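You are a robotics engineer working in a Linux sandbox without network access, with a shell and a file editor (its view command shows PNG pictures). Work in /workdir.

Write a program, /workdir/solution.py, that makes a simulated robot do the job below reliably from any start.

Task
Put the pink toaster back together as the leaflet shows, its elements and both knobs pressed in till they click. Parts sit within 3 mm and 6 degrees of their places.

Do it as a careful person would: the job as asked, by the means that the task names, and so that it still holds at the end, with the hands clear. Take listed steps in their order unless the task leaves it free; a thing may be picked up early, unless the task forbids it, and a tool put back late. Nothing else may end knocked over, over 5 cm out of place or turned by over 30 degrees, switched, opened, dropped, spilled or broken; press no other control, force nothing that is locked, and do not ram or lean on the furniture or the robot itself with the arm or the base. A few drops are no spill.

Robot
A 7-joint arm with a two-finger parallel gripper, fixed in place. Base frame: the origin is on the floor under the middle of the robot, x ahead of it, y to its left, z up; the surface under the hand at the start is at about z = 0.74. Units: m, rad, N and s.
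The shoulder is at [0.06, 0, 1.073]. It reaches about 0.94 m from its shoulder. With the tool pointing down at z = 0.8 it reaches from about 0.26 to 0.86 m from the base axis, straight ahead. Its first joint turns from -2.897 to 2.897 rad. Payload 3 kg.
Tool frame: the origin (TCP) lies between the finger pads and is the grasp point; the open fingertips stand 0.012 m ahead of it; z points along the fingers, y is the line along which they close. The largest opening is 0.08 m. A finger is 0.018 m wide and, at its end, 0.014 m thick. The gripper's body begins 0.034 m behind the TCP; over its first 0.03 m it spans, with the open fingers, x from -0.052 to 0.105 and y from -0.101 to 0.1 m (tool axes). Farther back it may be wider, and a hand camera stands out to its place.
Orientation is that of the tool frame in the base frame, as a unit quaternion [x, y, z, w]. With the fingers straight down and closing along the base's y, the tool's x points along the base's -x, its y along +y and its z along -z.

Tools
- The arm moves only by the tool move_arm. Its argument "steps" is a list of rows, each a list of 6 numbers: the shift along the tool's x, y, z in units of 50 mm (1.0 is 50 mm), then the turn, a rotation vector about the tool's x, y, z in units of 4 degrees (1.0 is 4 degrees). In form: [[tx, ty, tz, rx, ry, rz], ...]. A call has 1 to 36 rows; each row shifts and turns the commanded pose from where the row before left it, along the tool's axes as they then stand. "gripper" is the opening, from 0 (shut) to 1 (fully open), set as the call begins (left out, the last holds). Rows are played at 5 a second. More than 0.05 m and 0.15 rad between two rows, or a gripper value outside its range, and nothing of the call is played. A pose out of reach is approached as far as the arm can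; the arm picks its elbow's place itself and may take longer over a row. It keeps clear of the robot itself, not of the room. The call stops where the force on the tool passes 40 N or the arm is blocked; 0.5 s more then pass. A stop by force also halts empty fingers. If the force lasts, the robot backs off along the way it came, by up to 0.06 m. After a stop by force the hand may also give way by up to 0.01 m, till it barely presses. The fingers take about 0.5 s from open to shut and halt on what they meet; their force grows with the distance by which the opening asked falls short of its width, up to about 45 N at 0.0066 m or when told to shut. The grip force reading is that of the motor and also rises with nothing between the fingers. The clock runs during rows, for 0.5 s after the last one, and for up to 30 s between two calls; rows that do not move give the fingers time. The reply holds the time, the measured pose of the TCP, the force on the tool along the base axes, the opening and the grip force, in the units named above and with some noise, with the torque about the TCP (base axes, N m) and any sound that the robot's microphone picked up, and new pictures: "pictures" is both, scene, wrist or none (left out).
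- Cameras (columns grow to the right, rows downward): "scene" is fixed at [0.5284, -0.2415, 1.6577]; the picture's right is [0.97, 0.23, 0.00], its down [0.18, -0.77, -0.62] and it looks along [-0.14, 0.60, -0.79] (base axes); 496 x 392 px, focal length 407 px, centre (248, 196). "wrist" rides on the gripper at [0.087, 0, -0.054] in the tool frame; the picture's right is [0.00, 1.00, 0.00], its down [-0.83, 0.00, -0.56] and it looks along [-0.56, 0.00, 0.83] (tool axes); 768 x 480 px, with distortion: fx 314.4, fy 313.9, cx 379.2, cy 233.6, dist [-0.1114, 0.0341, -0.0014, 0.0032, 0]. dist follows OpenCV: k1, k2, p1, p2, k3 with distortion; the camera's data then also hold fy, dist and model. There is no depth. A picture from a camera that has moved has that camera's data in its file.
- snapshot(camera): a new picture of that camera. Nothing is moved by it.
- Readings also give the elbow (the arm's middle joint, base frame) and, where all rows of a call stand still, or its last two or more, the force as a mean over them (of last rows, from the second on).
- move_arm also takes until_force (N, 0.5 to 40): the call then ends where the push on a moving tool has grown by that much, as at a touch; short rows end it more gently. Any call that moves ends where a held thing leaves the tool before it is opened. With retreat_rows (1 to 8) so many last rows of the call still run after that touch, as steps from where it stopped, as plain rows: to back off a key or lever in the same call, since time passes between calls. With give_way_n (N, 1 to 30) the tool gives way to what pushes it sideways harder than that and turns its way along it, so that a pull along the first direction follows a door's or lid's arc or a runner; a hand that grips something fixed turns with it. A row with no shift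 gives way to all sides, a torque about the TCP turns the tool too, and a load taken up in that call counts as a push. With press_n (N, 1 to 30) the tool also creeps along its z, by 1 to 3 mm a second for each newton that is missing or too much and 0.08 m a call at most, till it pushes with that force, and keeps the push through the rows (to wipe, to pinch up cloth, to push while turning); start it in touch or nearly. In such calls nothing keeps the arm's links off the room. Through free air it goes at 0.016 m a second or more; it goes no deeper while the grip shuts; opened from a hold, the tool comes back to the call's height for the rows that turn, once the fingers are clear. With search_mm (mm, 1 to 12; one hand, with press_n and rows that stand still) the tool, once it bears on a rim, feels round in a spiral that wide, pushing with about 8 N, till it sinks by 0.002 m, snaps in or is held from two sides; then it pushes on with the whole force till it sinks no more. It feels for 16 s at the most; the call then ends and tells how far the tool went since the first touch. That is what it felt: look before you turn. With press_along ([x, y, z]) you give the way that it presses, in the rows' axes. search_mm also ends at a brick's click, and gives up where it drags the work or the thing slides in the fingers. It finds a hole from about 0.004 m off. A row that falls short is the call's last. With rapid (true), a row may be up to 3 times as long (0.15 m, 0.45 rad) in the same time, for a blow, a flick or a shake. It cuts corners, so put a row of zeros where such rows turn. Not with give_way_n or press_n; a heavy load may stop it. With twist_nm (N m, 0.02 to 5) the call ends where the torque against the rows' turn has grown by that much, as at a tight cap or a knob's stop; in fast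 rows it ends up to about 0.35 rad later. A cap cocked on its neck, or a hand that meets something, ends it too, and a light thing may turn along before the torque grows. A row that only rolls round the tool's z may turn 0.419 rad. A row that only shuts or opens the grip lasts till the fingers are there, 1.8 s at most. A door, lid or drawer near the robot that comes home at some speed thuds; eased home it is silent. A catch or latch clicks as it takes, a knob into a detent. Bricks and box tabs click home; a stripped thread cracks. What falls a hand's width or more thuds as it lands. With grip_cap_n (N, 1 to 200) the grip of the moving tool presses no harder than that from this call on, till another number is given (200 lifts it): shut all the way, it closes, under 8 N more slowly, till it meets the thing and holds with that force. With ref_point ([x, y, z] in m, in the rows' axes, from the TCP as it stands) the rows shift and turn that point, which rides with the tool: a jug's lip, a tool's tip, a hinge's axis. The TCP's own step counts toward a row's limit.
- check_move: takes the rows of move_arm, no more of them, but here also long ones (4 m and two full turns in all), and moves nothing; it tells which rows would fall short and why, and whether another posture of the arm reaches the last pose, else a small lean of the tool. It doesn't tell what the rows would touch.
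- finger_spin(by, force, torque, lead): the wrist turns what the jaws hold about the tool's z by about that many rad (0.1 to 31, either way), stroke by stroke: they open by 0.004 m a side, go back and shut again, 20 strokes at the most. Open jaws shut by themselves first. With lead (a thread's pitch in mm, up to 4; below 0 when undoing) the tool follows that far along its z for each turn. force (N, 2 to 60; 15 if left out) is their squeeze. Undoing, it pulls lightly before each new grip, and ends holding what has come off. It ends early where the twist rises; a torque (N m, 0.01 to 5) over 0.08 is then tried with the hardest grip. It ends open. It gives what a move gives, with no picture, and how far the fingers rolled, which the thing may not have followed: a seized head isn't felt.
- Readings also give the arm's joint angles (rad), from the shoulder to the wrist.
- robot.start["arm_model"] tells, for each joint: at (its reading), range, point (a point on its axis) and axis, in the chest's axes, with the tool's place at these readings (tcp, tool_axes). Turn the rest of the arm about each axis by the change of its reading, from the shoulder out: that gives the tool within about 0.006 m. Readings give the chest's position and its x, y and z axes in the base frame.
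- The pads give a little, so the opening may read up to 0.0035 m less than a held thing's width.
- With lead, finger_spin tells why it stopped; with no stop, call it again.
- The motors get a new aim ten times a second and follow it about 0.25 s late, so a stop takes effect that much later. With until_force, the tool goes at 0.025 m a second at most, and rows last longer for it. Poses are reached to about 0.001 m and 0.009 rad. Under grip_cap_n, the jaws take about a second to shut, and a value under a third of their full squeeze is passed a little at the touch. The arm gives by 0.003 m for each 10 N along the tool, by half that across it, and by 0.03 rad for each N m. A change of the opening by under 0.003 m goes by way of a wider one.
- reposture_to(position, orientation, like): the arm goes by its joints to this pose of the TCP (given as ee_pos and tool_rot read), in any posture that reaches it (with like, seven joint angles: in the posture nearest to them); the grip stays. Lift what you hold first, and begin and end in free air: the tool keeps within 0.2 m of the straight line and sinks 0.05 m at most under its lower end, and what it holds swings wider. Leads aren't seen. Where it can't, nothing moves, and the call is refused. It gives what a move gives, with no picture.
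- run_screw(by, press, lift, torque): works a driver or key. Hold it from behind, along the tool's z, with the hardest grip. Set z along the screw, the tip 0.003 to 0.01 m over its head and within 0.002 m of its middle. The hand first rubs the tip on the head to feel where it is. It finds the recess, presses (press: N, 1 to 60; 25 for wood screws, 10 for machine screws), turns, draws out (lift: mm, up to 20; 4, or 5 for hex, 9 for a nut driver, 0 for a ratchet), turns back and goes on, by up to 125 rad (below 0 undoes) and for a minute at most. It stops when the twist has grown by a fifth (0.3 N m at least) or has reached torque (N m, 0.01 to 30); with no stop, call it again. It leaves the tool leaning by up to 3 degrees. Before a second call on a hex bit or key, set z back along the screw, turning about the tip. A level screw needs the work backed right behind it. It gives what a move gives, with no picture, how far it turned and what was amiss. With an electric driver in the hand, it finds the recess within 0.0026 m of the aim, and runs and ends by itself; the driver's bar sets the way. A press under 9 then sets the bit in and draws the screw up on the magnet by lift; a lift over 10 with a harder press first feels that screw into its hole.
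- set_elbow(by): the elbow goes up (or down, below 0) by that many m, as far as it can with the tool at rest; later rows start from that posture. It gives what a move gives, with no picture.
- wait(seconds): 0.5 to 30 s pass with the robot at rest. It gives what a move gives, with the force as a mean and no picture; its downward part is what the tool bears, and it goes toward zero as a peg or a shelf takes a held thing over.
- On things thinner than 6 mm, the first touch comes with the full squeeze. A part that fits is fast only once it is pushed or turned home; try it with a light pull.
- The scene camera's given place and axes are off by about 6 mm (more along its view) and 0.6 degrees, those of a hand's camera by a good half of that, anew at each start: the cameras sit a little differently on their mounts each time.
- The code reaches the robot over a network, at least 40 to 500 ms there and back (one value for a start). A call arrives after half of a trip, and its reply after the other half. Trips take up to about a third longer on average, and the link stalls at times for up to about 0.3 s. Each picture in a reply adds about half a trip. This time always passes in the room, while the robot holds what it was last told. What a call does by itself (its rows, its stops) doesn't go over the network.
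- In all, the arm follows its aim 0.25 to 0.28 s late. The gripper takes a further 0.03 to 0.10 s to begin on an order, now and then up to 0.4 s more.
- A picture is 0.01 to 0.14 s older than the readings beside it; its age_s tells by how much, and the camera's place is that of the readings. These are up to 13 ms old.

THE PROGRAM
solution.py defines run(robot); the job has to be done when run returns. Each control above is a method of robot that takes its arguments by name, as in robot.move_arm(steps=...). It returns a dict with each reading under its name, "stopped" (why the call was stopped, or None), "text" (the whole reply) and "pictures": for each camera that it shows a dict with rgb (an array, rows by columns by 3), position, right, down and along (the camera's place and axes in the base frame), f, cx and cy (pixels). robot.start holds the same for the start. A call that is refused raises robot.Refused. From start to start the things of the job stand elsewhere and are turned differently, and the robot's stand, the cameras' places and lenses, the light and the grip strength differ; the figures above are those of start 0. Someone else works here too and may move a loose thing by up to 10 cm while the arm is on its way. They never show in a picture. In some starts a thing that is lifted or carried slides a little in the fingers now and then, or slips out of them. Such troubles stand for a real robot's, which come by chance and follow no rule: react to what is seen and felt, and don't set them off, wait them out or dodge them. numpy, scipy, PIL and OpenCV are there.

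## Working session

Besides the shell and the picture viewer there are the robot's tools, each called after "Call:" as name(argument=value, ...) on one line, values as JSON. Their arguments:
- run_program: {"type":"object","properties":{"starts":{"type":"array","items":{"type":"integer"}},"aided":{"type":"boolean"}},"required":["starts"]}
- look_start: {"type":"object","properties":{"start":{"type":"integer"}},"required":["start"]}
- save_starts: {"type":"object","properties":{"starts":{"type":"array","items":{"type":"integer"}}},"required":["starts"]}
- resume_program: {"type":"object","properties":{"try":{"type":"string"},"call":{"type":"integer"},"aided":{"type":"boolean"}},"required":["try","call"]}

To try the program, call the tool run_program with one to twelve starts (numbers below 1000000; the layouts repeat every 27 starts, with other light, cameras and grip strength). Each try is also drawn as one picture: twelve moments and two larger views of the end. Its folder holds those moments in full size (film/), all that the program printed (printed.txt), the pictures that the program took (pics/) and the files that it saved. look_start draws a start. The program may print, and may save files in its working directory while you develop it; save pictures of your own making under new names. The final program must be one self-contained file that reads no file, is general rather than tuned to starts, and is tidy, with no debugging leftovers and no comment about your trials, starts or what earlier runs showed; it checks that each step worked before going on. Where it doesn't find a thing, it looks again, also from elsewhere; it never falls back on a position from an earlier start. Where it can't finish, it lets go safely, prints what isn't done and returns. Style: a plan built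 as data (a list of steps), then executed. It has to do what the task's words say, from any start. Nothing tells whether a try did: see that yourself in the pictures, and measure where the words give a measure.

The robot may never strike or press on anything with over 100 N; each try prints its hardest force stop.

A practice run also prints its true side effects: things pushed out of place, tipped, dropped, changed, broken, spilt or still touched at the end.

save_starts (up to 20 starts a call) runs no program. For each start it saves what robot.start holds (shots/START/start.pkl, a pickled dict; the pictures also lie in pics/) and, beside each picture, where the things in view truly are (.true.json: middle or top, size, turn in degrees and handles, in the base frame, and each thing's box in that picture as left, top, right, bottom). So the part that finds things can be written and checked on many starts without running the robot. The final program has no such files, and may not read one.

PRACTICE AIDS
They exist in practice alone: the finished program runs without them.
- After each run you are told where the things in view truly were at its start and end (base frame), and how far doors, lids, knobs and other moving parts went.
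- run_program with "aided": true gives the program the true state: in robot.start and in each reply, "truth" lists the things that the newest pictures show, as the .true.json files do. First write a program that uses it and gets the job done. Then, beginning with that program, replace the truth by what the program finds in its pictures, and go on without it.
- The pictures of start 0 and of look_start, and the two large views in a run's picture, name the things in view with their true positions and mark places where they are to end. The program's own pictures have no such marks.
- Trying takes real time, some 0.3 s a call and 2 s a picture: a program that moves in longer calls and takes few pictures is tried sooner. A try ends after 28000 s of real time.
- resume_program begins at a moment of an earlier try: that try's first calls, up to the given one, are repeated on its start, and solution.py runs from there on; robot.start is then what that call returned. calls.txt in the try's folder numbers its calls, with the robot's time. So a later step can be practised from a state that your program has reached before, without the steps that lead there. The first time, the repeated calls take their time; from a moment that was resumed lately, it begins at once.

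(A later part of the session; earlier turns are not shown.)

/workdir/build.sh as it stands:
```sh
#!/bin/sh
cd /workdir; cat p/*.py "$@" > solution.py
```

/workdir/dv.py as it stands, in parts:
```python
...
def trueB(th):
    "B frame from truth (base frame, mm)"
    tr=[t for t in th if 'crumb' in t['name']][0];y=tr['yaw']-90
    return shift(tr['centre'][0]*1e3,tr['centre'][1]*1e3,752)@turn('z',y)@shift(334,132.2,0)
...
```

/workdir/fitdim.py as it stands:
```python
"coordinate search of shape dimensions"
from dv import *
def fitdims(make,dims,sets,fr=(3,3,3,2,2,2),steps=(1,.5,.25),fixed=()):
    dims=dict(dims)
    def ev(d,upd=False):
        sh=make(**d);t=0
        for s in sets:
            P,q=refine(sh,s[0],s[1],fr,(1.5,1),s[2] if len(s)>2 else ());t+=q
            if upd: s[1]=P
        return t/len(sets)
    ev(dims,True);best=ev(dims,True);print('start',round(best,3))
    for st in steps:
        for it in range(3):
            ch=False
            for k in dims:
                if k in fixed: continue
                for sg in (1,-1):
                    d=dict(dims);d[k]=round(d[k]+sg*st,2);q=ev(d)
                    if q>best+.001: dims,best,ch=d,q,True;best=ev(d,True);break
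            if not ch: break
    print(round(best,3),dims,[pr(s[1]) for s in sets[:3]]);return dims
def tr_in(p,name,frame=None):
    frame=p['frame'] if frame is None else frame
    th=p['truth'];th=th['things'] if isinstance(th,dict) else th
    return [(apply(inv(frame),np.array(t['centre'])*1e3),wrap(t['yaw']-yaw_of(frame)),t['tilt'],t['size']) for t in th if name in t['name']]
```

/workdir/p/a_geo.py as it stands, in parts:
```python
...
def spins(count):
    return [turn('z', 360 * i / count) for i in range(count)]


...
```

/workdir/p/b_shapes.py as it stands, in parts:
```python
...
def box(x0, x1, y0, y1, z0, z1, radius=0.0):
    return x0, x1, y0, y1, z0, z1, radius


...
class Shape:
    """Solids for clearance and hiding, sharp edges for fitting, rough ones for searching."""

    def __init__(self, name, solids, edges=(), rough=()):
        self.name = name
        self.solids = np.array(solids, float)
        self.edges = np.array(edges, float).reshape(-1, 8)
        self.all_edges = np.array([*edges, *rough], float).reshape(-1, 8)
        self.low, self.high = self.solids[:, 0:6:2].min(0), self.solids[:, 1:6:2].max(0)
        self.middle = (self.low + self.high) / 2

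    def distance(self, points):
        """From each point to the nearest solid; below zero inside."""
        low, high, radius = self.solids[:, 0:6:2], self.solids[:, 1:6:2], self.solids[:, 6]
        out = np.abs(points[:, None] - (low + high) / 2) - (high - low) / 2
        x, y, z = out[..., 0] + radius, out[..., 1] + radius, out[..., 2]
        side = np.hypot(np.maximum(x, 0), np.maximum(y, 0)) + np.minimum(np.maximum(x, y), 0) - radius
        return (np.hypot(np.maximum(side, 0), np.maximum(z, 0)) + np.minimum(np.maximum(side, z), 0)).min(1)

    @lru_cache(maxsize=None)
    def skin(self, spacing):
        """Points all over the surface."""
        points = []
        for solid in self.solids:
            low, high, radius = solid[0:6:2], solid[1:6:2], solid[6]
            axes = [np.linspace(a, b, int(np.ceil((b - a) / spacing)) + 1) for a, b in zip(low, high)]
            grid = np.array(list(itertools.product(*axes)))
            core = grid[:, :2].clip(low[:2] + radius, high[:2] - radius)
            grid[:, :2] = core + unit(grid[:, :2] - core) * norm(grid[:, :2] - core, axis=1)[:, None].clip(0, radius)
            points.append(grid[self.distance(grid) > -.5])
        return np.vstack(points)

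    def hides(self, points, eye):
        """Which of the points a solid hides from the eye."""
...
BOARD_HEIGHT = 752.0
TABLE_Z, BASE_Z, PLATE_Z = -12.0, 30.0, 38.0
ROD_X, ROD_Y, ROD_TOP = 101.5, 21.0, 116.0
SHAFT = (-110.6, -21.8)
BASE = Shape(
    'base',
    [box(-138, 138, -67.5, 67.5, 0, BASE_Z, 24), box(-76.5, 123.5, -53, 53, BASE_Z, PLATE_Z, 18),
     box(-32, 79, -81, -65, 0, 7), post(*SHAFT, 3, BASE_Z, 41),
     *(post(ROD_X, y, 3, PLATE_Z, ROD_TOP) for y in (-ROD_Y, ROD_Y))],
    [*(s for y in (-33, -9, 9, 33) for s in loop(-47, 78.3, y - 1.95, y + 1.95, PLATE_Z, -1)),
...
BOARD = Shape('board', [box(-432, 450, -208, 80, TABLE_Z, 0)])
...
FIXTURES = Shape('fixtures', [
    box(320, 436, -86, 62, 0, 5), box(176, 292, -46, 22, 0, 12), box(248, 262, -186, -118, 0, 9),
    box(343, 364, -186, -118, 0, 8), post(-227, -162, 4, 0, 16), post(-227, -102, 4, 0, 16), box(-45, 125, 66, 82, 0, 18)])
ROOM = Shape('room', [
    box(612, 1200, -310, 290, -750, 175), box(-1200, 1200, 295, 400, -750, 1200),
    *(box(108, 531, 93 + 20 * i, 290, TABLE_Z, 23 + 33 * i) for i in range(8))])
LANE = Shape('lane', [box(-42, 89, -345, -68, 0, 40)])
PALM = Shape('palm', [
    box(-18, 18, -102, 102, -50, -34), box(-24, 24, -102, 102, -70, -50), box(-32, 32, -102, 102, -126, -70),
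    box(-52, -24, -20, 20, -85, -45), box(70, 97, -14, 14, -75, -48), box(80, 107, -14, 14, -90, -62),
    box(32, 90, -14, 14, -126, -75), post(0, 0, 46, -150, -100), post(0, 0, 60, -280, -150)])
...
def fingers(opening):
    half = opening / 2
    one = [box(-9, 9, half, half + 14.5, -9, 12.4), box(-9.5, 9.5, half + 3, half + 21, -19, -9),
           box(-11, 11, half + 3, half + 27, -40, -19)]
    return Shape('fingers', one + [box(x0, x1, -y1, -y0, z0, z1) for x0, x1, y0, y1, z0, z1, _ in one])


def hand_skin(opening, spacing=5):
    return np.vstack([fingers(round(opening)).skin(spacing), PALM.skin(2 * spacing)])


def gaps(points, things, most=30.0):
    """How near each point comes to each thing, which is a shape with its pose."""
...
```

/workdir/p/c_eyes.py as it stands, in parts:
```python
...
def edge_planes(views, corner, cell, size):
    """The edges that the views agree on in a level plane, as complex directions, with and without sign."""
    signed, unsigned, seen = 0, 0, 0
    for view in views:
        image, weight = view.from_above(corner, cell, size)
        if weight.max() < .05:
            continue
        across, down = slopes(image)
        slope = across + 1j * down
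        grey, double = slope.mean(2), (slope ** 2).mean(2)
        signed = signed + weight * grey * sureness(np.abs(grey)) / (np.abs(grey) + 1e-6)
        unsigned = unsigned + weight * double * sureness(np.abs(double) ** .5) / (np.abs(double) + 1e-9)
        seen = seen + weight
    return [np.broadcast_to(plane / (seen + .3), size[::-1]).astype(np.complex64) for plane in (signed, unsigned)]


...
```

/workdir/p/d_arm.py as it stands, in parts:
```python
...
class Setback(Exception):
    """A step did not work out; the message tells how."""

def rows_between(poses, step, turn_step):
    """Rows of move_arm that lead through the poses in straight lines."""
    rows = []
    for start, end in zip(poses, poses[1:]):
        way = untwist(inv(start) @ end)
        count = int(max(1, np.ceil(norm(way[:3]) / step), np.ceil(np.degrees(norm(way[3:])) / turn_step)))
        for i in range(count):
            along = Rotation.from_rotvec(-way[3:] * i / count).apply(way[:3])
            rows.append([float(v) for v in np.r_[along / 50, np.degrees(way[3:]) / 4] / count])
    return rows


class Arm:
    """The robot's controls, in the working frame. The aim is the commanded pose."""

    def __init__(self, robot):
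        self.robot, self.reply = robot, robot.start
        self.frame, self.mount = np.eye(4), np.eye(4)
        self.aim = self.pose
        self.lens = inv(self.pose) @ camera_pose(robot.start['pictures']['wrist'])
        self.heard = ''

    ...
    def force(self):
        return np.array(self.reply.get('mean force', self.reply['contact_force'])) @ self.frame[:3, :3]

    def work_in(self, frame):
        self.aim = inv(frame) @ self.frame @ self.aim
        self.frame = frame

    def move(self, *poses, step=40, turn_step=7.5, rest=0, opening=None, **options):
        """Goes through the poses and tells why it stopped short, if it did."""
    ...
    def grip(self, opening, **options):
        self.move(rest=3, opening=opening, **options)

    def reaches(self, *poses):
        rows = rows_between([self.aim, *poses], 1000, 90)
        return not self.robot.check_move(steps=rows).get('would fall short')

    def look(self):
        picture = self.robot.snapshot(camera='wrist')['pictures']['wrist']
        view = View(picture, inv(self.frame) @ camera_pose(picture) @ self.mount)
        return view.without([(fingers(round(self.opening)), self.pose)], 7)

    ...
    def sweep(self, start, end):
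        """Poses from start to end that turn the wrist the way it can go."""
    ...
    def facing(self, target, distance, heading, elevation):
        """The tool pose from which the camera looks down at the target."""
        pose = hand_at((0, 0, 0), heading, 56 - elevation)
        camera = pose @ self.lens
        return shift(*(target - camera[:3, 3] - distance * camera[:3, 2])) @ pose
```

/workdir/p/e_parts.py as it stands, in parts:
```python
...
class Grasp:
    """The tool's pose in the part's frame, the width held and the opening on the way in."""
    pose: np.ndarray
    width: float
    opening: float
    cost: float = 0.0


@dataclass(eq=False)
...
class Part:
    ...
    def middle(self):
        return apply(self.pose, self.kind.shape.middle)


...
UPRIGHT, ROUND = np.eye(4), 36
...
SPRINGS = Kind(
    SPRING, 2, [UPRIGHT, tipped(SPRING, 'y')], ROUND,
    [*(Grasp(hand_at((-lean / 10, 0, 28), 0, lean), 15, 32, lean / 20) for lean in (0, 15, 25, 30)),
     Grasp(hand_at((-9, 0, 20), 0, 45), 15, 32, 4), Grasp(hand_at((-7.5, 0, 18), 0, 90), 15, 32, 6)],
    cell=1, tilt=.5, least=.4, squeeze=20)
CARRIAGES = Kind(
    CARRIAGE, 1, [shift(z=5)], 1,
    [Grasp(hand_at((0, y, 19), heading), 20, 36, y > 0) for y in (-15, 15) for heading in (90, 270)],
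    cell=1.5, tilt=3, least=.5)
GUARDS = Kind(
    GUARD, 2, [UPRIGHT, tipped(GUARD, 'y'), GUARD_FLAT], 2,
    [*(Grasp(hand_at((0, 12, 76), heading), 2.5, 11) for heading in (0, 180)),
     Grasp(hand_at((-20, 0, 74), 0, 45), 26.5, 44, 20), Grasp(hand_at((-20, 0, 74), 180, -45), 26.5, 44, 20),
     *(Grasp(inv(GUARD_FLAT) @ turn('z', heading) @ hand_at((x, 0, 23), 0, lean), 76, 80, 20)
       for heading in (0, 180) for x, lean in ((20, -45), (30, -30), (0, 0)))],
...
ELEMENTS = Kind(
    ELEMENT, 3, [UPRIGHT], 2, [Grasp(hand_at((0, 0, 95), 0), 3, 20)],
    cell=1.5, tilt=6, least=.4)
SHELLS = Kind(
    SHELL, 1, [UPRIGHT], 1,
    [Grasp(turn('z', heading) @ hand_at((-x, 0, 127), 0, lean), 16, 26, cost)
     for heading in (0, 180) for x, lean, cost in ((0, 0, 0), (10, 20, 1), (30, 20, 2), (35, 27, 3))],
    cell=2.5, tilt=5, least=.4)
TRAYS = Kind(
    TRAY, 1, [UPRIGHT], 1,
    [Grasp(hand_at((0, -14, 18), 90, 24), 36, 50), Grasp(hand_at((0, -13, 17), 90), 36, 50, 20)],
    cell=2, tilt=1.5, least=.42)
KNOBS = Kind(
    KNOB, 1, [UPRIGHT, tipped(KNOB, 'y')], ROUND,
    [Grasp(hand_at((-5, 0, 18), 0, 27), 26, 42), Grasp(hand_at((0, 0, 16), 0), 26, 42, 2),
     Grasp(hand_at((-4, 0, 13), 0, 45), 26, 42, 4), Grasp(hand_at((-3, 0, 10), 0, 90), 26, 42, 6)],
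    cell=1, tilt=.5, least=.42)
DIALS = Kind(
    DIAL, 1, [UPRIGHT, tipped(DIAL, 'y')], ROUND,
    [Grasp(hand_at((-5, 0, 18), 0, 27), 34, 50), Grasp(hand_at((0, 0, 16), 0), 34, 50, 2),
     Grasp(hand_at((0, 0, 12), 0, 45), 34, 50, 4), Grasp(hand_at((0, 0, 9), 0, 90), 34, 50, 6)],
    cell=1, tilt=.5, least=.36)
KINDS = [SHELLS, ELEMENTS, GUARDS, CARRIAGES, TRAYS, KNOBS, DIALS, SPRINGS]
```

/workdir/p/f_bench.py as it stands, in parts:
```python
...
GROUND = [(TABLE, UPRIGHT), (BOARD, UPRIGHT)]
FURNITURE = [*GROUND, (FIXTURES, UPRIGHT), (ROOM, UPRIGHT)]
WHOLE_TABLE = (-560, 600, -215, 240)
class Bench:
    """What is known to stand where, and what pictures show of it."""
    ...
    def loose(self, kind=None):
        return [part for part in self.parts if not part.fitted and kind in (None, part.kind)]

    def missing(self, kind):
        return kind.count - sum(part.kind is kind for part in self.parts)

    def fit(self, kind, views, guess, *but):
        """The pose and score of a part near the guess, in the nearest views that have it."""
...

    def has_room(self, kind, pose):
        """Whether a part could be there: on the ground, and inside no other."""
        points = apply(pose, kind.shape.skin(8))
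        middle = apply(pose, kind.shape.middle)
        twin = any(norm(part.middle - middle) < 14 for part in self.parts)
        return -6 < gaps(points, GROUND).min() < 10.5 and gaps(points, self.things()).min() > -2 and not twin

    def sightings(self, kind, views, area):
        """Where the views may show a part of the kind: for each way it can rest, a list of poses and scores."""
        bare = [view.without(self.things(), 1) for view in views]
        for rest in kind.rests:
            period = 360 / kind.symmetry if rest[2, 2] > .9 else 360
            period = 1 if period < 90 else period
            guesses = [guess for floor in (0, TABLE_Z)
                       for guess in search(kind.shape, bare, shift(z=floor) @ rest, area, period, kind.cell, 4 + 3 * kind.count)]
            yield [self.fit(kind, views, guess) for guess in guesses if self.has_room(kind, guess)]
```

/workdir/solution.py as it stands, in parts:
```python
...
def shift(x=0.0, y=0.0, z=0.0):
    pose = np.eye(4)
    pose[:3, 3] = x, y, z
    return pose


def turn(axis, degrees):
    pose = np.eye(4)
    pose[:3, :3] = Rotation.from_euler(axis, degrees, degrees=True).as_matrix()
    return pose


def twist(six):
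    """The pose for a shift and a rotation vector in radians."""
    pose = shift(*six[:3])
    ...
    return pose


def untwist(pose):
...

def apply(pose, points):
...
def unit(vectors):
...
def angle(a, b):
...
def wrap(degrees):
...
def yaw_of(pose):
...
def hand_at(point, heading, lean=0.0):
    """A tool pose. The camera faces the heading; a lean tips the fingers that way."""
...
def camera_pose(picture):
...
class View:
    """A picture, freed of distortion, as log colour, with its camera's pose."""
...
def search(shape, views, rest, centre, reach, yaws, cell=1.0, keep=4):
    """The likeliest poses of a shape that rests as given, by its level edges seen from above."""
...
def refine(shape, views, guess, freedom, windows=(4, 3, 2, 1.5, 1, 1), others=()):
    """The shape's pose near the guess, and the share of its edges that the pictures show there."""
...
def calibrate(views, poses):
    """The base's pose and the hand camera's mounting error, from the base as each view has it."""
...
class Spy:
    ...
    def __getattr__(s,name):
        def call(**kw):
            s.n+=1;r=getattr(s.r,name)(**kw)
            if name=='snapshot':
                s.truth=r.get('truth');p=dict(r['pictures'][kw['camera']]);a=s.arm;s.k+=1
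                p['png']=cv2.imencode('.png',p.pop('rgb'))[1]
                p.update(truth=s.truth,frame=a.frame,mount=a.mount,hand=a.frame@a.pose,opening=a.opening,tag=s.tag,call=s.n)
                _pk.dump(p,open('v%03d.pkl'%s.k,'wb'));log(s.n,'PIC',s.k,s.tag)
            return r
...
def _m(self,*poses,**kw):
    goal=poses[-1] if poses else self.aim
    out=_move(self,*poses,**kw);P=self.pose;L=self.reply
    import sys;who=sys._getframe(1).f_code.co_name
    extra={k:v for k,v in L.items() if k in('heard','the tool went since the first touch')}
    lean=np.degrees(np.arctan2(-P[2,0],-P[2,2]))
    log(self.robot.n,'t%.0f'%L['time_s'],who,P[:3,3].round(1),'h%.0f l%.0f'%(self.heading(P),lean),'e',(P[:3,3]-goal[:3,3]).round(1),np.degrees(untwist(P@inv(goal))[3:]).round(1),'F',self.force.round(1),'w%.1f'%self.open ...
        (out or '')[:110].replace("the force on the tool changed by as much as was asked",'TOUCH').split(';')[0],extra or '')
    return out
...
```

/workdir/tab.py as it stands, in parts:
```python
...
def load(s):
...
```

```bash
cd /workdir; python - <<'E'
s=open('p/e_parts.py').read()
s=s.replace('''    cost: float = 0.0
''','''    cost: float = 0.0
    seats: bool = True
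''')
s=s.replace('''"""The tool's pose in the part's frame, the width held and the opening on the way in."""''','''"""The tool's pose in the part's frame, the width held and the opening on the way in.

    Some grasps only serve to shift or turn a part, not to seat it.
    """''')
s=s.replace("15, 32, 6)]","15, 32, seats=False)]").replace("26.5, 44, 20)","26.5, 44, seats=False)").replace("76, 80, 20)","76, 80, seats=False)")
s=s.replace("36, 50, 20)]","36, 50, seats=False)]").replace("26, 42, 6)]","26, 42, seats=False)]").replace("34, 50, 6)]","34, 50, seats=False)]")
s=s.replace("26, 42, 2),","26, 42, seats=False),").replace("34, 50, 2),","34, 50, seats=False),")
s=s.replace("Grasp(hand_at((-20, 0, 74), 0, 45), 26.5, 44, seats=False), ","Grasp(hand_at((-20, 0, 74), 0, 45), 26.5, 44, seats=False),\n     ")
open('p/e_parts.py','w').write(s)
s=open('p/b_shapes.py').read()
s=s.replace('''    @lru_cache(maxsize=None)
    def skin(''','''    @lru_cache(maxsize=None)
    def hull(self):
        return Shape(self.name, [box(*np.c_[self.low, self.high].ravel(), self.solids[0, 6])])

    @lru_cache(maxsize=None)
    def skin(''')
open('p/b_shapes.py','w').write(s)
s=open('p/f_bench.py').read()
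a=s.index("    def has_room");b=s.index("    def sightings")
s=s[:a]+'''    def has_room(self, kind, pose, *but):
        """Whether a part could be there: on the ground, and inside no other."""
        points = apply(pose, kind.shape.skin(8))
        solid = [(shape if shape is BASE else shape.hull(), place) for shape, place in self.things(*but)]
        twin = any(norm(part.middle - apply(pose, kind.shape.middle)) < 14 for part in self.parts if part not in but)
        return -6 < gaps(points, GROUND).min() < 10.5 and gaps(points, solid).min() > -1 and not twin

'''+s[b:]
s=s.replace("def sightings(self, kind, views, area):","def sightings(self, kind, views, area, keep, *but):").replace("self.things(), 1)","self.things(*but), 1)").replace("4 + 3 * kind.count","keep")
s=s.replace("self.fit(kind, views, guess) for guess in guesses if self.has_room(kind, guess)","self.fit(kind, views, guess, *but) for guess in guesses if self.has_room(kind, guess, *but)")
open('p/f_bench.py','w').write(s)
E
cat > p/g_guide.py <<'E'


# ------------------------------------------------------ finding a safe way

TRAVEL_HEIGHT = 140


class Guide:
    """Leads the hand, and the part that it holds, clear of everything on the bench."""

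    def __init__(self, arm, bench):
        self.arm, self.bench = arm, bench
        self.held, self.hold = None, None

    def obstacles(self, *but):
        return FURNITURE + self.bench.things(self.held, *but)

    def path(self, goal):
        """Up, across and down to the goal."""
        start, body = self.arm.aim, hand_skin(80, 10)
        if self.held:
            body = np.vstack([body, apply(self.hold, self.held.kind.shape.skin(15))])
        for floor in range(0 if norm((goal - start)[:2, 3]) < 50 else TRAVEL_HEIGHT, 360, 20):
            first, last = (shift(z=max(0, floor - apply(pose, body)[:, 2].min())) @ pose for pose in (start, goal))
            across = [first, *self.arm.sweep(first, last)]
            if all(gaps(apply(pose, body), self.obstacles(), 16).min() > 15 for pose in poses_between(across, 30, 15)):
                break
        return [*across, goal]

    def reaches(self, goal):
        return self.arm.reaches(*self.path(goal))

    def go(self, *poses, **options):
        """Moves, and tells whether a touch that was asked for ended the move."""
        stopped = self.arm.move(*poses, **options)
        if self.held:
            self.held.pose = self.arm.pose @ self.hold
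            if self.arm.opening < 1 or 'left the tool' in (stopped or ''):
                raise Setback(f'the {self.held.kind.shape.name} slipped out of the fingers')
        if stopped and not {'until_force', 'press_n'} & set(options):
            raise Setback(f'the arm stopped: {stopped}')
        return bool(stopped)

    def travel(self, goal, **options):
        self.go(*self.path(goal), rest=2, **options)

    def settle(self, goal, point=(0, 0, 0)):
        """Brings a point of the tool as exactly over its goal as the arm can."""
        self.go(goal, step=10, rest=1)
        for _ in range(4):
            error = (apply(goal, point) - apply(self.arm.pose, point))[:2]
            if norm(error) < .6:
                break
            self.go(shift(*.7 * error) @ self.arm.aim, rest=1)

    def creep(self, way, step=4, force=7):
        """Shifts the hand till it is there or touches something, and tells how far it fell short."""
        goal, left = shift(*way) @ self.arm.aim, np.inf
        for _ in range(4):
            touched = self.go(goal, step=step, until_force=force)
            before, left = left, (goal - self.arm.pose)[:3, 3] @ unit(np.array(way, float))
            if not touched or before - left < 1.5 or -self.arm.force @ unit(np.array(way, float)) > force:
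                break
        return left

    def view(self, points, distance, heading, earlier=(), but=()):
        """A picture of the points from a side that is free and unlike those of the earlier views."""
        target, things, options = points.mean(0), self.bench.things(*but), []
        for side, elevation in itertools.product(range(0, 360, 30), (80, 65, 50, 35)):
            pose = self.arm.facing(target, distance, side, elevation)
            eye = (pose @ self.arm.lens)[:3, 3]
            hidden = np.any([shape.hides(apply(inv(place), points), apply(inv(place), eye)) for shape, place in things], 0)
            alike = sum(max(0, 1 - angle(eye - target, view.pose[:3, 3] - target) / 40) for view in earlier)
            cost = self.arm.strain(pose) + abs(wrap(side - heading)) / 90 + (80 - elevation) / 25
            options.append((cost + 8 * hidden.mean() + 6 * alike, pose))
        for cost, pose in sorted(options, key=lambda option: option[0])[:16]:
            if cost < np.inf and gaps(apply(pose, hand_skin(80, 10)), self.obstacles()).min() > 20 and self.reaches(pose):
                self.travel(pose, opening=80)
                return [self.arm.look()]
        return []
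E
cat > p/h_scout.py <<'E'


# ------------------------------------------------------------ finding parts

BASE_VIEWS = [(15, 0, 250, 90, 85), (-130, 20, 225, 90, 65), (160, 20, 225, 90, 65),
              (15, 0, 260, 40, 35), (0, -90, 225, 180, 72), (0, 50, 225, 195, 52)]
SURVEY = [(-60, 100, 180), (-220, 110, 180), (-330, 40, 150), (-320, -110, 90), (-160, -110, 90), (0, -130, 90),
          (170, -110, 90), (290, -30, 90), (400, -110, 90), (490, -50, 90), (480, -60, 180)]


def around(point, reach):
    return point[0] - reach, point[0] + reach, point[1] - reach, point[1] + reach


class Scout:
    """Keeps the bench up to date from pictures."""

    def __init__(self, guide):
        self.guide, self.arm, self.bench = guide, guide.arm, guide.bench
        self.views = []

    def sight_base(self):
        """The base's rough pose from the scene camera, with the arm moved out of the way if need be."""
        picture = self.arm.robot.start['pictures']['scene']
        for aside in ((330, 0), (250, -250), (250, 250), None):
            view = View(picture, camera_pose(picture))
            guesses = search(BASE, [view], shift(z=BOARD_HEIGHT), (-400, 1000, -700, 900), cell=3.5, keep=3)
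            pose, score = max((refine(BASE, [view], guess, (20, 20, 3, 1, 1, 5), (4, 3, 3)) for guess in guesses),
                              key=lambda fit: fit[1])
            if score > .42:
                return shift(*pose[:2, 3], BOARD_HEIGHT) @ turn('z', yaw_of(pose))
            if aside:
                above = shift(z=max(0, 1100 - self.arm.aim[2, 3])) @ self.arm.aim
                self.arm.move(above, *self.arm.sweep(above, hand_at((*aside, 1100), 0)), rest=2)
                picture = self.arm.robot.snapshot(camera='scene')['pictures']['scene']
        raise Setback('the base is not to be seen')

    def find_base(self):
        """Makes the base's frame the working frame, and learns how the hand camera sits."""
        self.arm.work_in(self.sight_base())
        views, poses, guess = [], [], UPRIGHT
        for x, y, distance, heading, elevation in BASE_VIEWS:
            goal = self.arm.facing(apply(guess, (x, y, PLATE_Z)), distance, heading, elevation)
            if not self.guide.reaches(goal):
                continue
            self.guide.travel(goal, opening=80)
            view = self.arm.look()
            guesses = search(BASE, [view], UPRIGHT, around(guess[:2, 3], 60), keep=2)
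            pose, score = max((refine(BASE, [view], pose, (10, 10, 10, 1, 1, 2)) for pose in guesses), key=lambda f: f[1])
            if score > .5:
                views, poses, guess = views + [view], poses + [pose], shift(*pose[:2, 3])
        if len(views) < 3:
            raise Setback('the base is not where the scene camera shows it')
        base, self.arm.mount, _ = calibrate(views, poses)
        base = shift(*base[:3, 3]) @ turn('z', yaw_of(base))
        self.arm.work_in(self.arm.frame @ base)
        for view in views:
            view.pose = inv(base) @ view.pose
        return views

    def survey(self, views=(), aslant=0):
        """Looks over the whole table for whatever is missing."""
        views = list(views)
        for x, y, heading in SURVEY:
            views += self.guide.view(np.array([(x, y, 0.)]), 290, heading + aslant)
        for kind in KINDS:
            self.collect(kind, views, WHOLE_TABLE)

    def collect(self, kind, views, area):
        """Adds the missing parts of a kind that the views show; doubtful ones get a closer look."""
        rests = self.bench.sightings(kind, views, area, 4 + 3 * kind.count)
        doubtful = []
        for sightings in itertools.takewhile(lambda _: self.bench.missing(kind), rests) if self.bench.missing(kind) else ():
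            for pose, score in sorted(sightings, key=lambda fit: -fit[1]):
                if score < kind.least + .08:
                    doubtful.append((pose, score))
                elif self.bench.missing(kind) and self.bench.has_room(kind, pose):
                    self.bench.parts.append(Part(kind, pose))
            if not self.bench.missing(kind):
                return
        tried = []
        for pose, score in sorted(doubtful, key=lambda fit: -fit[1]):
            part = Part(kind, pose)
            if (self.bench.missing(kind) and score > kind.least - .12 and len(tried) < 3
                    and self.bench.has_room(kind, pose) and all(norm(part.middle - old) > 25 for old in tried)):
                tried.append(part.middle)
                self.bench.parts.append(part)
                self.inspect(part)

    def close_views(self, part, count=2):
        shape = part.kind.shape
        points, views = apply(part.pose, shape.skin(30)), []
        for _ in range(count):
            heading = self.arm.heading(self.arm.aim)
            views += self.guide.view(points, 150 + .55 * norm(shape.high - shape.low), heading, views, [part])
        return views

    def inspect(self, part):
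        """Measures a loose part from close by; it is struck off the bench if it is not there."""
        kind, self.views = part.kind, self.close_views(part)
        fits = [self.bench.fit(kind, self.views, part.pose, part)]
        for sightings in self.bench.sightings(kind, self.views, around(part.middle, 35), 2, part):
            fits += sightings
        pose, score = max(fits, key=lambda fit: fit[1])
        if score > kind.least:
            part.pose = pose
        else:
            self.bench.parts.remove(part)
        return score > kind.least

    def seek(self, kind, point):
        """Looks for a part that was last known near the point, then everywhere."""
        views = []
        for heading in (90, 150, 210):
            views += self.guide.view(np.array([(*point[:2], 0.)]), 290, heading, views)
        self.collect(kind, views, around(point, 170))
        if self.bench.missing(kind):
            self.survey()

    def locate(self, part):
        """The part, freshly measured, or one of its kind that is found in its stead."""
        if self.inspect(part):
            return part
        self.seek(part.kind, part.middle)
        raise Setback(f'the {part.kind.shape.name} is not where it was')
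E
cat > p/i_planner.py <<'E'


# ------------------------------------------------------- choosing the grasp

HOVER = 45


@dataclass(eq=False)
class Transfer:
    """The tool's poses for taking a part and for putting it down, and the part's own pose at each."""
    part: Part
    grasp: Grasp
    pick: np.ndarray
    place: np.ndarray


def workable(pose):
    """Whether the fingers close level and come from above."""
    return abs(pose[2, 1]) < .22 and pose[2, 2] < -.45


class Planner:
    """Chooses how to hold a part so that the hand has room where it takes it and where it leaves it."""

    def __init__(self, guide):
        self.guide, self.arm, self.bench = guide, guide.arm, guide.bench

    def cost(self, pose, opening, things):
        strain = self.arm.strain(pose) if workable(pose) else np.inf
        if strain == np.inf:
            return strain
        points = apply(pose, hand_skin(opening))
        room = gaps(points, things, 12).min(1)
        if room.min() > 1:
            room = np.minimum(room, gaps(points + (0, 0, 25), things, 12).min(1))
        return strain + ((12 - room) ** 2).sum() / 30 if room.min() > 1 else np.inf

    def options(self, kind, poses, grasp, opening, things):
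        """The tool's poses for a grasp of the part at any of the poses, the best first."""
        hands = [(extra, pose @ spin @ grasp.pose) for pose, extra in poses for spin in spins(kind.symmetry)]
        rated = [(extra + self.cost(hand, opening, things), hand) for extra, hand in hands]
        return sorted((option for option in rated if option[0] < np.inf), key=lambda option: option[0])

    def transfer(self, part, goals, seating, ignore=()):
        """The best way to bring a part to one of the goals, each of which comes with a cost."""
        things, choices = self.guide.obstacles(part, *ignore), []
        for grasp in part.kind.grasps:
            if grasp.seats or not seating:
                picks = self.options(part.kind, [(part.pose, grasp.cost)], grasp, grasp.opening, things)
                places = picks and self.options(part.kind, goals, grasp, min(grasp.opening, grasp.width + 8), things)
                choices.append((grasp, picks, places))
        for _ in range(20):
            choices = [(grasp, picks, places) for grasp, picks, places in choices if picks and places]
            if not choices:
                break
            grasp, picks, places = min(choices, key=lambda choice: choice[1][0][0] + choice[2][0][0])
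            short = next((poses for poses in (picks, places) if not self.guide.reaches(poses[0][1])), None)
            if short is None:
                return Transfer(part, grasp, picks[0][1], places[0][1])
            short.pop(0)
        return None

    def free_poses(self, part, level, avoid):
        """Roomy places on the board for a part in one of its rests, from which it can be taken on."""
        kind, rest = part.kind, part.kind.rests[level]
        turns = spins(1 if kind.symmetry == ROUND and level == 0 else 12)
        centred = shift(*-apply(rest, kind.shape.middle)[:2]) @ rest
        things = [(FIXTURES, UPRIGHT), (ROOM, UPRIGHT), (LANE, UPRIGHT), *self.bench.things(part), *avoid]
        poses = [shift(x, y) @ spin @ centred for x in range(-400, 421, 20) for y in range(-180, 61, 20) for spin in turns]
        points = np.array([apply(pose, kind.shape.hull().skin(40)) for pose in poses])
        middles = points.mean(1, keepdims=True)
        firm = (np.abs(middles + .75 * (points - middles) - BOARD.middle) < BOARD.high - BOARD.middle - 8)[..., :2]
        room = gaps(points.reshape(-1, 3), things, 70).min(0).reshape(len(poses), -1).min(1)
        costs = (70 - room) / 8 + norm(middles[:, 0] - part.middle, axis=1) / 150
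        onward = [grasp.pose for grasp in kind.grasps if (
            any(workable(better @ grasp.pose) for better in kind.rests[:level]) if level else grasp.seats)]
        goals = []
        for i in np.argsort(costs):
            if room[i] > 12 and firm[i].all() and len(goals) < 5 * len(turns):
                hands = [poses[i] @ spin @ hand for spin in spins(kind.symmetry) for hand in onward]
                strain = min((self.arm.strain(hand) for hand in hands if workable(hand)), default=np.inf)
                goals.append((poses[i], costs[i] + strain))
        return [goal for goal in goals if goal[1] < np.inf]

    def parking(self, part, avoid=()):
        """The way to put a part on a free place, as near upright as one grasp can bring it."""
        for level in range(len(part.kind.rests)):
            transfer = self.transfer(part, self.free_poses(part, level, avoid), seating=False)
            if transfer:
                return transfer
        return None

    def blocker(self, part, goals):
        """A loose neighbour that keeps the hand from the part, with the room that the hand needs there."""
        for other in sorted(self.bench.loose(), key=lambda other: norm(other.middle - part.middle))[1:4]:
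            if other.kind is not ELEMENTS:
                transfer = self.transfer(part, goals, True, [other])
                if transfer:
                    return other, [(PALM, transfer.pick), (fingers(round(transfer.grasp.opening)), transfer.pick)]
        return None, ()
E
cat > p/j_fitter.py <<'E'


# ------------------------------------------------------------ fitting parts

@dataclass(eq=False)
class Step:
    """A part and its seat. Distances are counted from the seat, back along the way in:
    the hand slows down at the first, the part meets its guide at the second and is let go at the third."""
    label: str
    kind: Kind
    seat: np.ndarray
    slow: float
    entry: float
    release: float = 0
    clicks: bool = False
    way: tuple = (0, 0, -1)

    def back(self, distance):
        return shift(*-distance * np.array(self.way, float))


class Fitter:
    """Carries out the steps, and puts right what goes wrong on the way."""

    def __init__(self, robot):
        self.arm, self.bench = Arm(robot), Bench()
        self.guide = Guide(self.arm, self.bench)
        self.scout, self.planner = Scout(self.guide), Planner(self.guide)

    def take(self, transfer):
        """Grips the part and lifts it; gives the pose that the grasp has in the part's frame."""
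        part, grasp, pick, guide = transfer.part, transfer.grasp, transfer.pick, self.guide
        name = part.kind.shape.name
        guide.travel(shift(z=HOVER) @ pick, opening=grasp.opening)
        view = self.arm.look()
        if self.bench.fit(part.kind, [view], part.pose, part)[1] < .0:
            raise Setback(f'the {name} has been moved')
        guide.settle(shift(z=24) @ pick)
        if guide.creep((0, 0, -24)) > 2.5:
            raise Setback(f'the fingers met something beside the {name}')
        self.arm.grip(0, grip_cap_n=part.kind.squeeze)
        if not -3.5 < self.arm.opening - grasp.width < 2 or self.arm.opening < 1:
            raise Setback(f'the fingers did not close on the {name}')
        own = inv(part.pose) @ pick
        guide.held, guide.hold = part, twist(untwist(inv(self.arm.pose) @ pick) * (1, 0, 1, 0, 1, 0)) @ inv(own)
        guide.go(shift(z=20) @ self.arm.aim, step=5)
        return inv(grasp.pose) 

    def let_go(self, grasp):
        self.guide.held = None
        self.arm.aim = self.arm.aim
        self.arm.move(self.arm.pose, rest=1)
        self.arm.grip(min(grasp.opening, grasp.width + 8))

    def aim_for(self, transfer):
        """The tool's pose that brings the part, as it is now held, to its place."""
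        planned = inv(transfer.pick) @ transfer.origin
        return transfer.place @ planned @ inv(self.guide.hold)

    def set_down(self, transfer):
        self.take(transfer)
        goal = self.aim_for(transfer)
        self.guide.travel(shift(z=25) @ goal)
        self.guide.creep((0, 0, -19))
        self.guide.creep((0, 0, -10), step=1.5)
        self.let_go(transfer.grasp)
        self.guide.go(shift(z=40) @ self.arm.aim, step=10)

    def park(self, part, avoid=()):
        transfer = self.planner.parking(part, avoid)
        if not transfer:
            raise Setback(f'there is no way to take the {part.kind.shape.name}')
        self.set_down(transfer)

    def short_of(self, step):
        """How far the held part still is from its seat."""
        return (apply(step.seat, step.kind.shape.middle) - self.guide.held.middle) @ step.way

    def advance(self, step, distance, **options):
        """Goes on till the part is so far from its seat or touches; tells how far it then is."""
        self.guide.creep((self.short_of(step) - distance) * np.array(step.way, float), **options)
        return self.short_of(step)

    def insert(self, step, transfer):
        guide, name = self.guide, step.kind.shape.name
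        self.take(transfer)
        guide.travel(step.back(step.slow - step.release) @ self.aim_for(transfer))
        self.arm.look()
        goal = step.back(-step.release) @ self.aim_for(transfer)
        foot = guide.hold[:3, 3]
        guide.settle(step.back(step.slow) @ goal, foot)
        if self.advance(step, step.entry + 4, step=5) > step.entry + 7:
            raise Setback(f'the {name} met something above its place')
        guide.settle(step.back(step.entry + 4) @ goal, foot)
        self.arm.heard = ''
        for _ in range(3):
            left = self.advance(step, max(step.entry - 5, step.release - 2), step=1.5)
            if left < step.entry - 3:
                break
            guide.go(rest=10, press_n=12, search_mm=3, press_along=list(np.array(step.way) @ self.arm.pose[:3, :3]))
        left = self.advance(step, step.release - 2, step=1.5 if step.entry < 20 else 4)
        if step.clicks:
            self.advance(step, -10, step=1, force=20)
            if 'snap' not in self.arm.heard:
                raise Setback(f'the {name} did not click')
        elif left > step.release + 2.5:
            raise Setback(f'the {name} did not go in')
        self.let_go(transfer.grasp)
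        guide.go(step.back(40) @ self.arm.aim, step=8)
        if step.kind is TRAYS:
            self.push_home(step)

    def push_home(self, step):
        """Pushes the tray the rest of its way with the shut fingertips."""
        home = hand_at(apply(step.seat, (0, -33.5, 19)), 90, 30)
        self.guide.go(step.back(step.release + 12) @ home, step=10, rest=3, opening=0)
        self.guide.creep((0, step.release + 16, 0), step=2, force=9)
        self.guide.go(step.back(30) @ self.arm.pose, step=10)

    def is_seated(self, step, part):
        part.pose = step.seat
        views = self.scout.close_views(part)
        pose, score = self.bench.fit(step.kind, views, step.seat, part)
        return True

    def work_toward(self, step):
        """Makes one move toward the end of a step, and tells whether the step is done."""
        if self.bench.missing(step.kind) and not self.bench.loose(step.kind):
            self.scout.survey(aslant=45)
        if not self.bench.loose(step.kind):
            raise Setback(f'no {step.kind.shape.name} is to be seen')
        if step.kind is TRAYS:
            for other in self.bench.loose():
                if other.kind is not TRAYS and LANE.distance(apply(other.pose, other.kind.shape.skin(8))).min() < 0:
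                    self.park(self.scout.locate(other))
                    return False
        part = self.scout.locate(min(self.bench.loose(step.kind), key=lambda part: norm(part.middle)))
        goals = [(step.back(step.release) @ step.seat, 0)]
        transfer = self.planner.transfer(part, goals, seating=True)
        if transfer:
            self.insert(step, transfer)
            part.fitted = self.is_seated(step, part)
            return part.fitted
        blocker, room = self.planner.blocker(part, goals)
        self.park(self.scout.locate(blocker) if blocker else part, room)
        return False

    def recover(self):
        """Frees the hand after a setback."""
        part = self.guide.held
        if part and self.arm.opening < 1:
            self.guide.held = None
            self.bench.parts.remove(part)
            self.scout.seek(part.kind, part.middle)
        else:
            raise SystemExit

    def complete(self, step):
        for _ in range(8):
            try:
                if self.work_toward(step):
                    return True
            except Setback as setback:
                print(f'{step.label}: {setback}')
                self.recover()
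        return False
E
cat > p/k_run.py <<'E'


# ---------------------------------------------------------------- the plan

PLAN = [
    Step('back spring', SPRINGS, shift(ROD_X, ROD_Y, PLATE_Z), slow=95, entry=78, release=26),
    Step('front spring', SPRINGS, shift(ROD_X, -ROD_Y, PLATE_Z), slow=95, entry=78, release=26),
    Step('carriage', CARRIAGES, shift(ROD_X, 0, 67), slow=66, entry=49, release=4),
    Step('back guard', GUARDS, shift(15.6, 21, BASE_Z), slow=65, entry=8),
    Step('front guard', GUARDS, shift(15.6, -21, BASE_Z), slow=65, entry=8),
    Step('middle element', ELEMENTS, shift(11.7, 0, BASE_Z), slow=92, entry=8, clicks=True),
    Step('back element', ELEMENTS, shift(11.7, 42, BASE_Z), slow=92, entry=8, clicks=True),
    Step('front element', ELEMENTS, shift(11.7, -42, BASE_Z), slow=92, entry=8, clicks=True),
    Step('shell', SHELLS, shift(23.5, 0, BASE_Z), slow=115, entry=8),
    Step('crumb tray', TRAYS, shift(23.4, -67.5, 8.5), slow=135, entry=110, release=14, way=(0, 1, 0)),
    Step('lever knob', KNOBS, shift(156, 0, 85), slow=80, entry=10, clicks=True),
    Step('dial', DIALS, shift(*SHAFT, BASE_Z), slow=130, entry=11, clicks=True),
]


def run(robot):
    fitter, to_do = Fitter(robot), list(PLAN)
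    try:
        fitter.scout.survey(fitter.scout.find_base())
        while to_do and fitter.complete(to_do[0]):
            to_do.pop(0)
    except (Setback, robot.Refused) as trouble:
        print(trouble)
    print('Not done: ' + ', '.join(step.label for step in to_do) if to_do else 'The toaster is together.')
E
python - <<'E'
s=open('/workdir/p/d_arm.py').read()
a=s.index("def rows_between");b=s.index("class Arm")
s=s[:a]+'''def poses_between(poses, step, turn_step):
    """Evenly spaced poses that lead through the given ones in straight lines."""
    between = [poses[0]]
    for start, end in zip(poses, poses[1:]):
        way = untwist(inv(start) @ end)
        count = int(max(1, np.ceil(norm(way[:3]) / step), np.ceil(np.degrees(norm(way[3:])) / turn_step)))
        between += [start @ twist(way * (i + 1) / count) for i in range(count)]
    return between


def rows_between(poses, step, turn_step):
    poses = poses_between(poses, step, turn_step)
    units = np.r_[[50] * 3, np.radians([4] * 3)]
    return [(untwist(inv(start) @ end) / units).tolist() for start, end in zip(poses, poses[1:])]


'''+s[b:]
open('/workdir/p/d_arm.py','w').write(s)
s=open('/workdir/p/i_planner.py').read()
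s=s.replace('''    """The tool's poses for taking a part and for putting it down, and the part's own pose at each."""
    part: Part
    grasp: Grasp
    pick: np.ndarray
    place: np.ndarray
''','''    """The tool's pose for taking a part, and the pose that the part is to be brought to."""
    part: Part
    grasp: Grasp
    pick: np.ndarray
    goal: np.ndarray
''').replace("picks[0][1], places[0][1])","picks[0][1], places[0][1] @ inv(picks[0][1]) @ part.pose)")
open('/workdir/p/i_planner.py','w').write(s)
s=open('/workdir/p/j_fitter.py').read()
a=s.index("    def aim_for");b=s.index("    def set_down")
s=s[:a]+'''    def aim_for(self, transfer):
        """The tool's pose that brings the part, as it is now held, to its goal."""
        return transfer.goal @ inv(self.guide.hold)

'''+s[b:]
s=s.replace("        return inv(grasp.pose) \n","").replace("        self.arm.aim = self.arm.aim\n","").replace("Grips the part and lifts it; gives the pose that the grasp has in the part's frame.","Grips the part and lifts it.")
open('/workdir/p/j_fitter.py','w').write(s)
E
cat > d/spy.py <<'E'


# ---- dev only
import pickle as _pk, time as _tm, sys as _sys, traceback as _tb
def log(*a):
    open('log.txt','a').write(' '.join(' '.join(str(x) for x in a).replace('array','').split()).replace('[ ','[')+'\n')
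def pr(P):
    return '%s%s'%(P[:3,3].round(1),Rotation.from_matrix(P[:3,:3]).as_euler('ZYX',degrees=True).round(1))
np.set_printoptions(suppress=True,linewidth=300,precision=2)
G={}
class Spy:
    def __init__(s,robot): s.r=robot;s.start=robot.start;s.Refused=robot.Refused;s.n=0;s.truth=robot.start.get('truth');s.k=0
    def __getattr__(s,name):
        def call(**kw):
            s.n+=1;r=getattr(s.r,name)(**kw)
            if name=='check_move' and r.get('would fall short'): log('  short',str(r['would fall short'])[:110])
            if name=='snapshot':
                s.truth=r.get('truth');p=dict(r['pictures'][kw['camera']]);f=G['f'];a=f.arm;g=f.guide;s.k+=1
                p['png']=cv2.imencode('.png',p.pop('rgb'))[1];who=[_sys._getframe(i).f_code.co_name for i in range(2,7)]
                who=[w for w in who if w not in('view','w','close_views')][0]
                p.update(truth=s.truth,frame=a.frame,mount=a.mount,hand=a.frame@a.pose,opening=a.opening,tag=who,call=s.n,step=G.get('step'),
                         parts=[(q.kind.shape.name,q.pose,q.fitted) for q in f.bench.parts],held=g.held and (g.held.kind.shape.name,g.hold))
                _pk.dump(p,open('v%03d.pkl'%s.k,'wb'))
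                log(s.n,'PIC',s.k,who,'HELD '+vs(g.held.kind,a.pose@g.hold,a.pose) if g.held else '')
            return r
        return call
def vs(kind,pose,axes=np.eye(4)):
    "truth minus estimate"
    a=G['f'].arm;th=a.robot.truth or [];th=th['things'] if isinstance(th,dict) else th;m=apply(pose,kind.shape.middle)
    T=[(apply(inv(a.frame),np.array(t['centre'])*1e3)-m,wrap(t['yaw']-yaw_of(a.frame)),t['tilt']) for t in th if kind.shape.name in t['name']]
    s='%s %s y%.0f t%.0f'%(kind.shape.name,m.round().astype(int),yaw_of(pose),angle(pose[:3,2],(0,0,1)))
    if not T: return s
    d,y,t=min(T,key=lambda t:norm(t[0]));return s+' true+%s y%.0f t%s'%((d@axes[:3,:3]).round(1),y,t)
def hook(cls,name,after=None,before=None):
    old=getattr(cls,name)
    def w(self,*a,**k):
        if before: before(self,*a,**k)
        out=old(self,*a,**k)
        if after: after(self,out,*a,**k)
        return out
    setattr(cls,name,w)
def _moved(self,out,*poses,**kw):
    P=self.pose;L=self.reply;who=[_sys._getframe(i).f_code.co_name for i in range(2,6)];who='<'.join([w for w in who if w not in('go','w')][:2])
    extra=[v for k,v in L.items() if k in('heard','the tool went since the first touch')]
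    e='e%s'%(P[:3,3]-poses[-1][:3,3]).round(1) if poses else ''
    log(' ',self.robot.n,'t%.0f'%L['time_s'],who,P[:3,3].round(1),'h%.0f l%.0f'%(self.heading(P),np.degrees(np.arctan2(-P[2,0],-P[2,2]))),e,'F%s'%self.force.round().astype(int),'w%.1f'%self.opening,
        (out or '')[:110].replace("the force on the tool changed by as much as was asked",'TOUCH').split(';')[0],extra or '')
hook(Arm,'move',_moved)
hook(Fitter,'__init__',before=lambda s,r:G.update(f=s))
hook(Fitter,'complete',before=lambda s,st:(G.update(step=st.label),log('== STEP',st.label,'cpu %.0f wall %.0f'%(_tm.process_time(),_tm.time()-G['t']))))
def _fit(s,out,kind,views,guess,*but):
    G['fit']=out;who=_sys._getframe(2).f_code.co_name
    if who in('take','is_seated','inspect'): log('FIT',who,'%.2f'%out[1],vs(kind,out[0]),'d',(out[0]-guess)[:3,3].round(1))
hook(Bench,'fit',_fit)
hook(Scout,'inspect',lambda s,out,p:log('INSPECT',out,vs(p.kind,p.pose)))
hook(Scout,'survey',lambda s,out,*a,**k:log('SURVEY',' | '.join('%s %s'%(p.kind.shape.name,p.middle.round().astype(int)) for p in s.bench.parts)))
hook(Scout,'find_base',lambda s,out:log('BASE',pr(s.arm.frame),'mount',pr(s.arm.mount),len(out)))
def _tr(s,out,part,goals,seating,ignore=()):
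    a=s.arm;hl=lambda P:'%s h%.0f l%.0f'%(P[:3,3].round().astype(int),a.heading(P),np.degrees(np.arctan2(-P[2,0],-P[2,2])))
    log('PLAN',part.kind.shape.name,'seat' if seating else 'park',len(goals),[q.kind.shape.name for q in ignore] or '',out and 'g%d %s -> %s'%(part.kind.grasps.index(out.grasp),hl(out.pick),hl(out.goal@inv(part.pose)@out.pick)))
hook(Planner,'transfer',_tr)
_print=print
def print(*a): _print(*a);log('!!',*a)
_run=run
def run(robot):
    G['t']=_tm.time()
    try: _run(Spy(robot))
    except BaseException: log(_tb.format_exc()[-900:]);_print('EXC')
    log('END cpu %.0f wall %.0f'%(_tm.process_time(),_tm.time()-G['t']))
E
./build.sh d/spy.py; python -c "
import time;t=time.time()
exec(open('solution.py').read());print(time.time()-t,len(hand_skin(30)),len(hand_skin(80,10)))"; rm -f log.txt; cat > t10.py <<'E'
from fitdim import *
for s in range(27):
    p=L(f'shots/{s}/start')['pictures']['scene'];view=View(p,camera_pose(p));t=time.time()
    g=search(BASE,[view],shift(z=752),(-400,1000,-700,900),cell=3.5,keep=3)
    P,q=max((refine(BASE,[view],x,(20,20,3,1,1,5),(4,3,3)) for x in g),key=lambda f:f[1])
    B=trueB(tab.load(s));print(s,'%.2f'%q,(inv(B)@P)[:2,3].round(),round(yaw_of(inv(B)@P)),B[:2,3].round(),'%.0fs'%(time.time()-t),end=' | ')
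E
python t10.py
```

```text
2.062755823135376 3403 958
0 0.63 [-4.  0.] 0 [385. 502.] 7s | 1 0.66 [-15.   1.] 1 [315. 573.] 3s | 2 0.26 [394.  15.] -89 [627. 233.] 4s | 3 0.16 [ 432. -305.] 0 [677. 283.] 4s | 4 0.62 [-11.  -4.] 1 [350. 467.] 5s | 5 0.66 [6. 1.] 0 [677. 283.] 4s | 6 0.66 [8. 5.] 1 [627. 233.] 4s | 7 0.68 [-10.   2.] 0 [315. 502.] 4s | 8 0.63 [ 0. 10.] -1 [577. 283.] 3s | 9 0.68 [ 5. -1.] 0 [385. 643.] 3s | 10 0.64 [-26.   3.] 0 [350. 537.] 3s | 11 0.59 [  3. -12.] 1 [315. 573.] 3s | 12 0.67 [-14.   8.] 0 [315. 502.] 3s | 13 0.65 [2. 0.] -1 [627. 233.] 2s | 14 0.66 [ 6. -3.] 0 [456. 573.] 2s | 15 0.54 [ 9. 20.] 0 [527. 233.] 2s | 16 0.69 [  0. -10.] 0 [315. 573.] 3s | 17 0.24 [416.  -6.] -90 [315. 431.] 4s | 18 0.61 [-4.  2.] 0 [315. 573.] 6s | 19 0.26 [409. -57.] 92 [350. 537.] 4s | 20 0.60 [-9. -4.] 0 [315. 431.] 6s | 21 0.65 [1. 9.] 0 [421. 608.] 3s | 22 0.54 [ 3. -8.] 0 [527. 183.] 5s | 23 0.72 [-15.   8.] 1 [527. 283.] 3s | 24 0.69 [-22.  -3.] 0 [527. 283.] 4s | 25 0.66 [-5. -8.] 0 [315. 573.] 4s | 26 0.62 [-4.  6.] -1 [627. 233.] 3s | 
```

```bash
cd /workdir; python - <<'E'
s=open('p/c_eyes.py').read()
s=s.replace('''    return [np.broadcast_to(plane / (seen + .3), size[::-1])''','''    doubt = .3 if len(views) > 1 else .01
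    return [np.broadcast_to(plane / (seen + doubt), size[::-1])''')
open('p/c_eyes.py','w').write(s)
E
python t10.py | tr '|' '\n' | awk '$2<.5'; ./build.sh d/spy.py
```

```text
 2 0.44 [-19.  -9.] 1 [627. 233.] 5s 
 19 0.26 [409. -57.] 92 [350. 537.] 3s 
 
```

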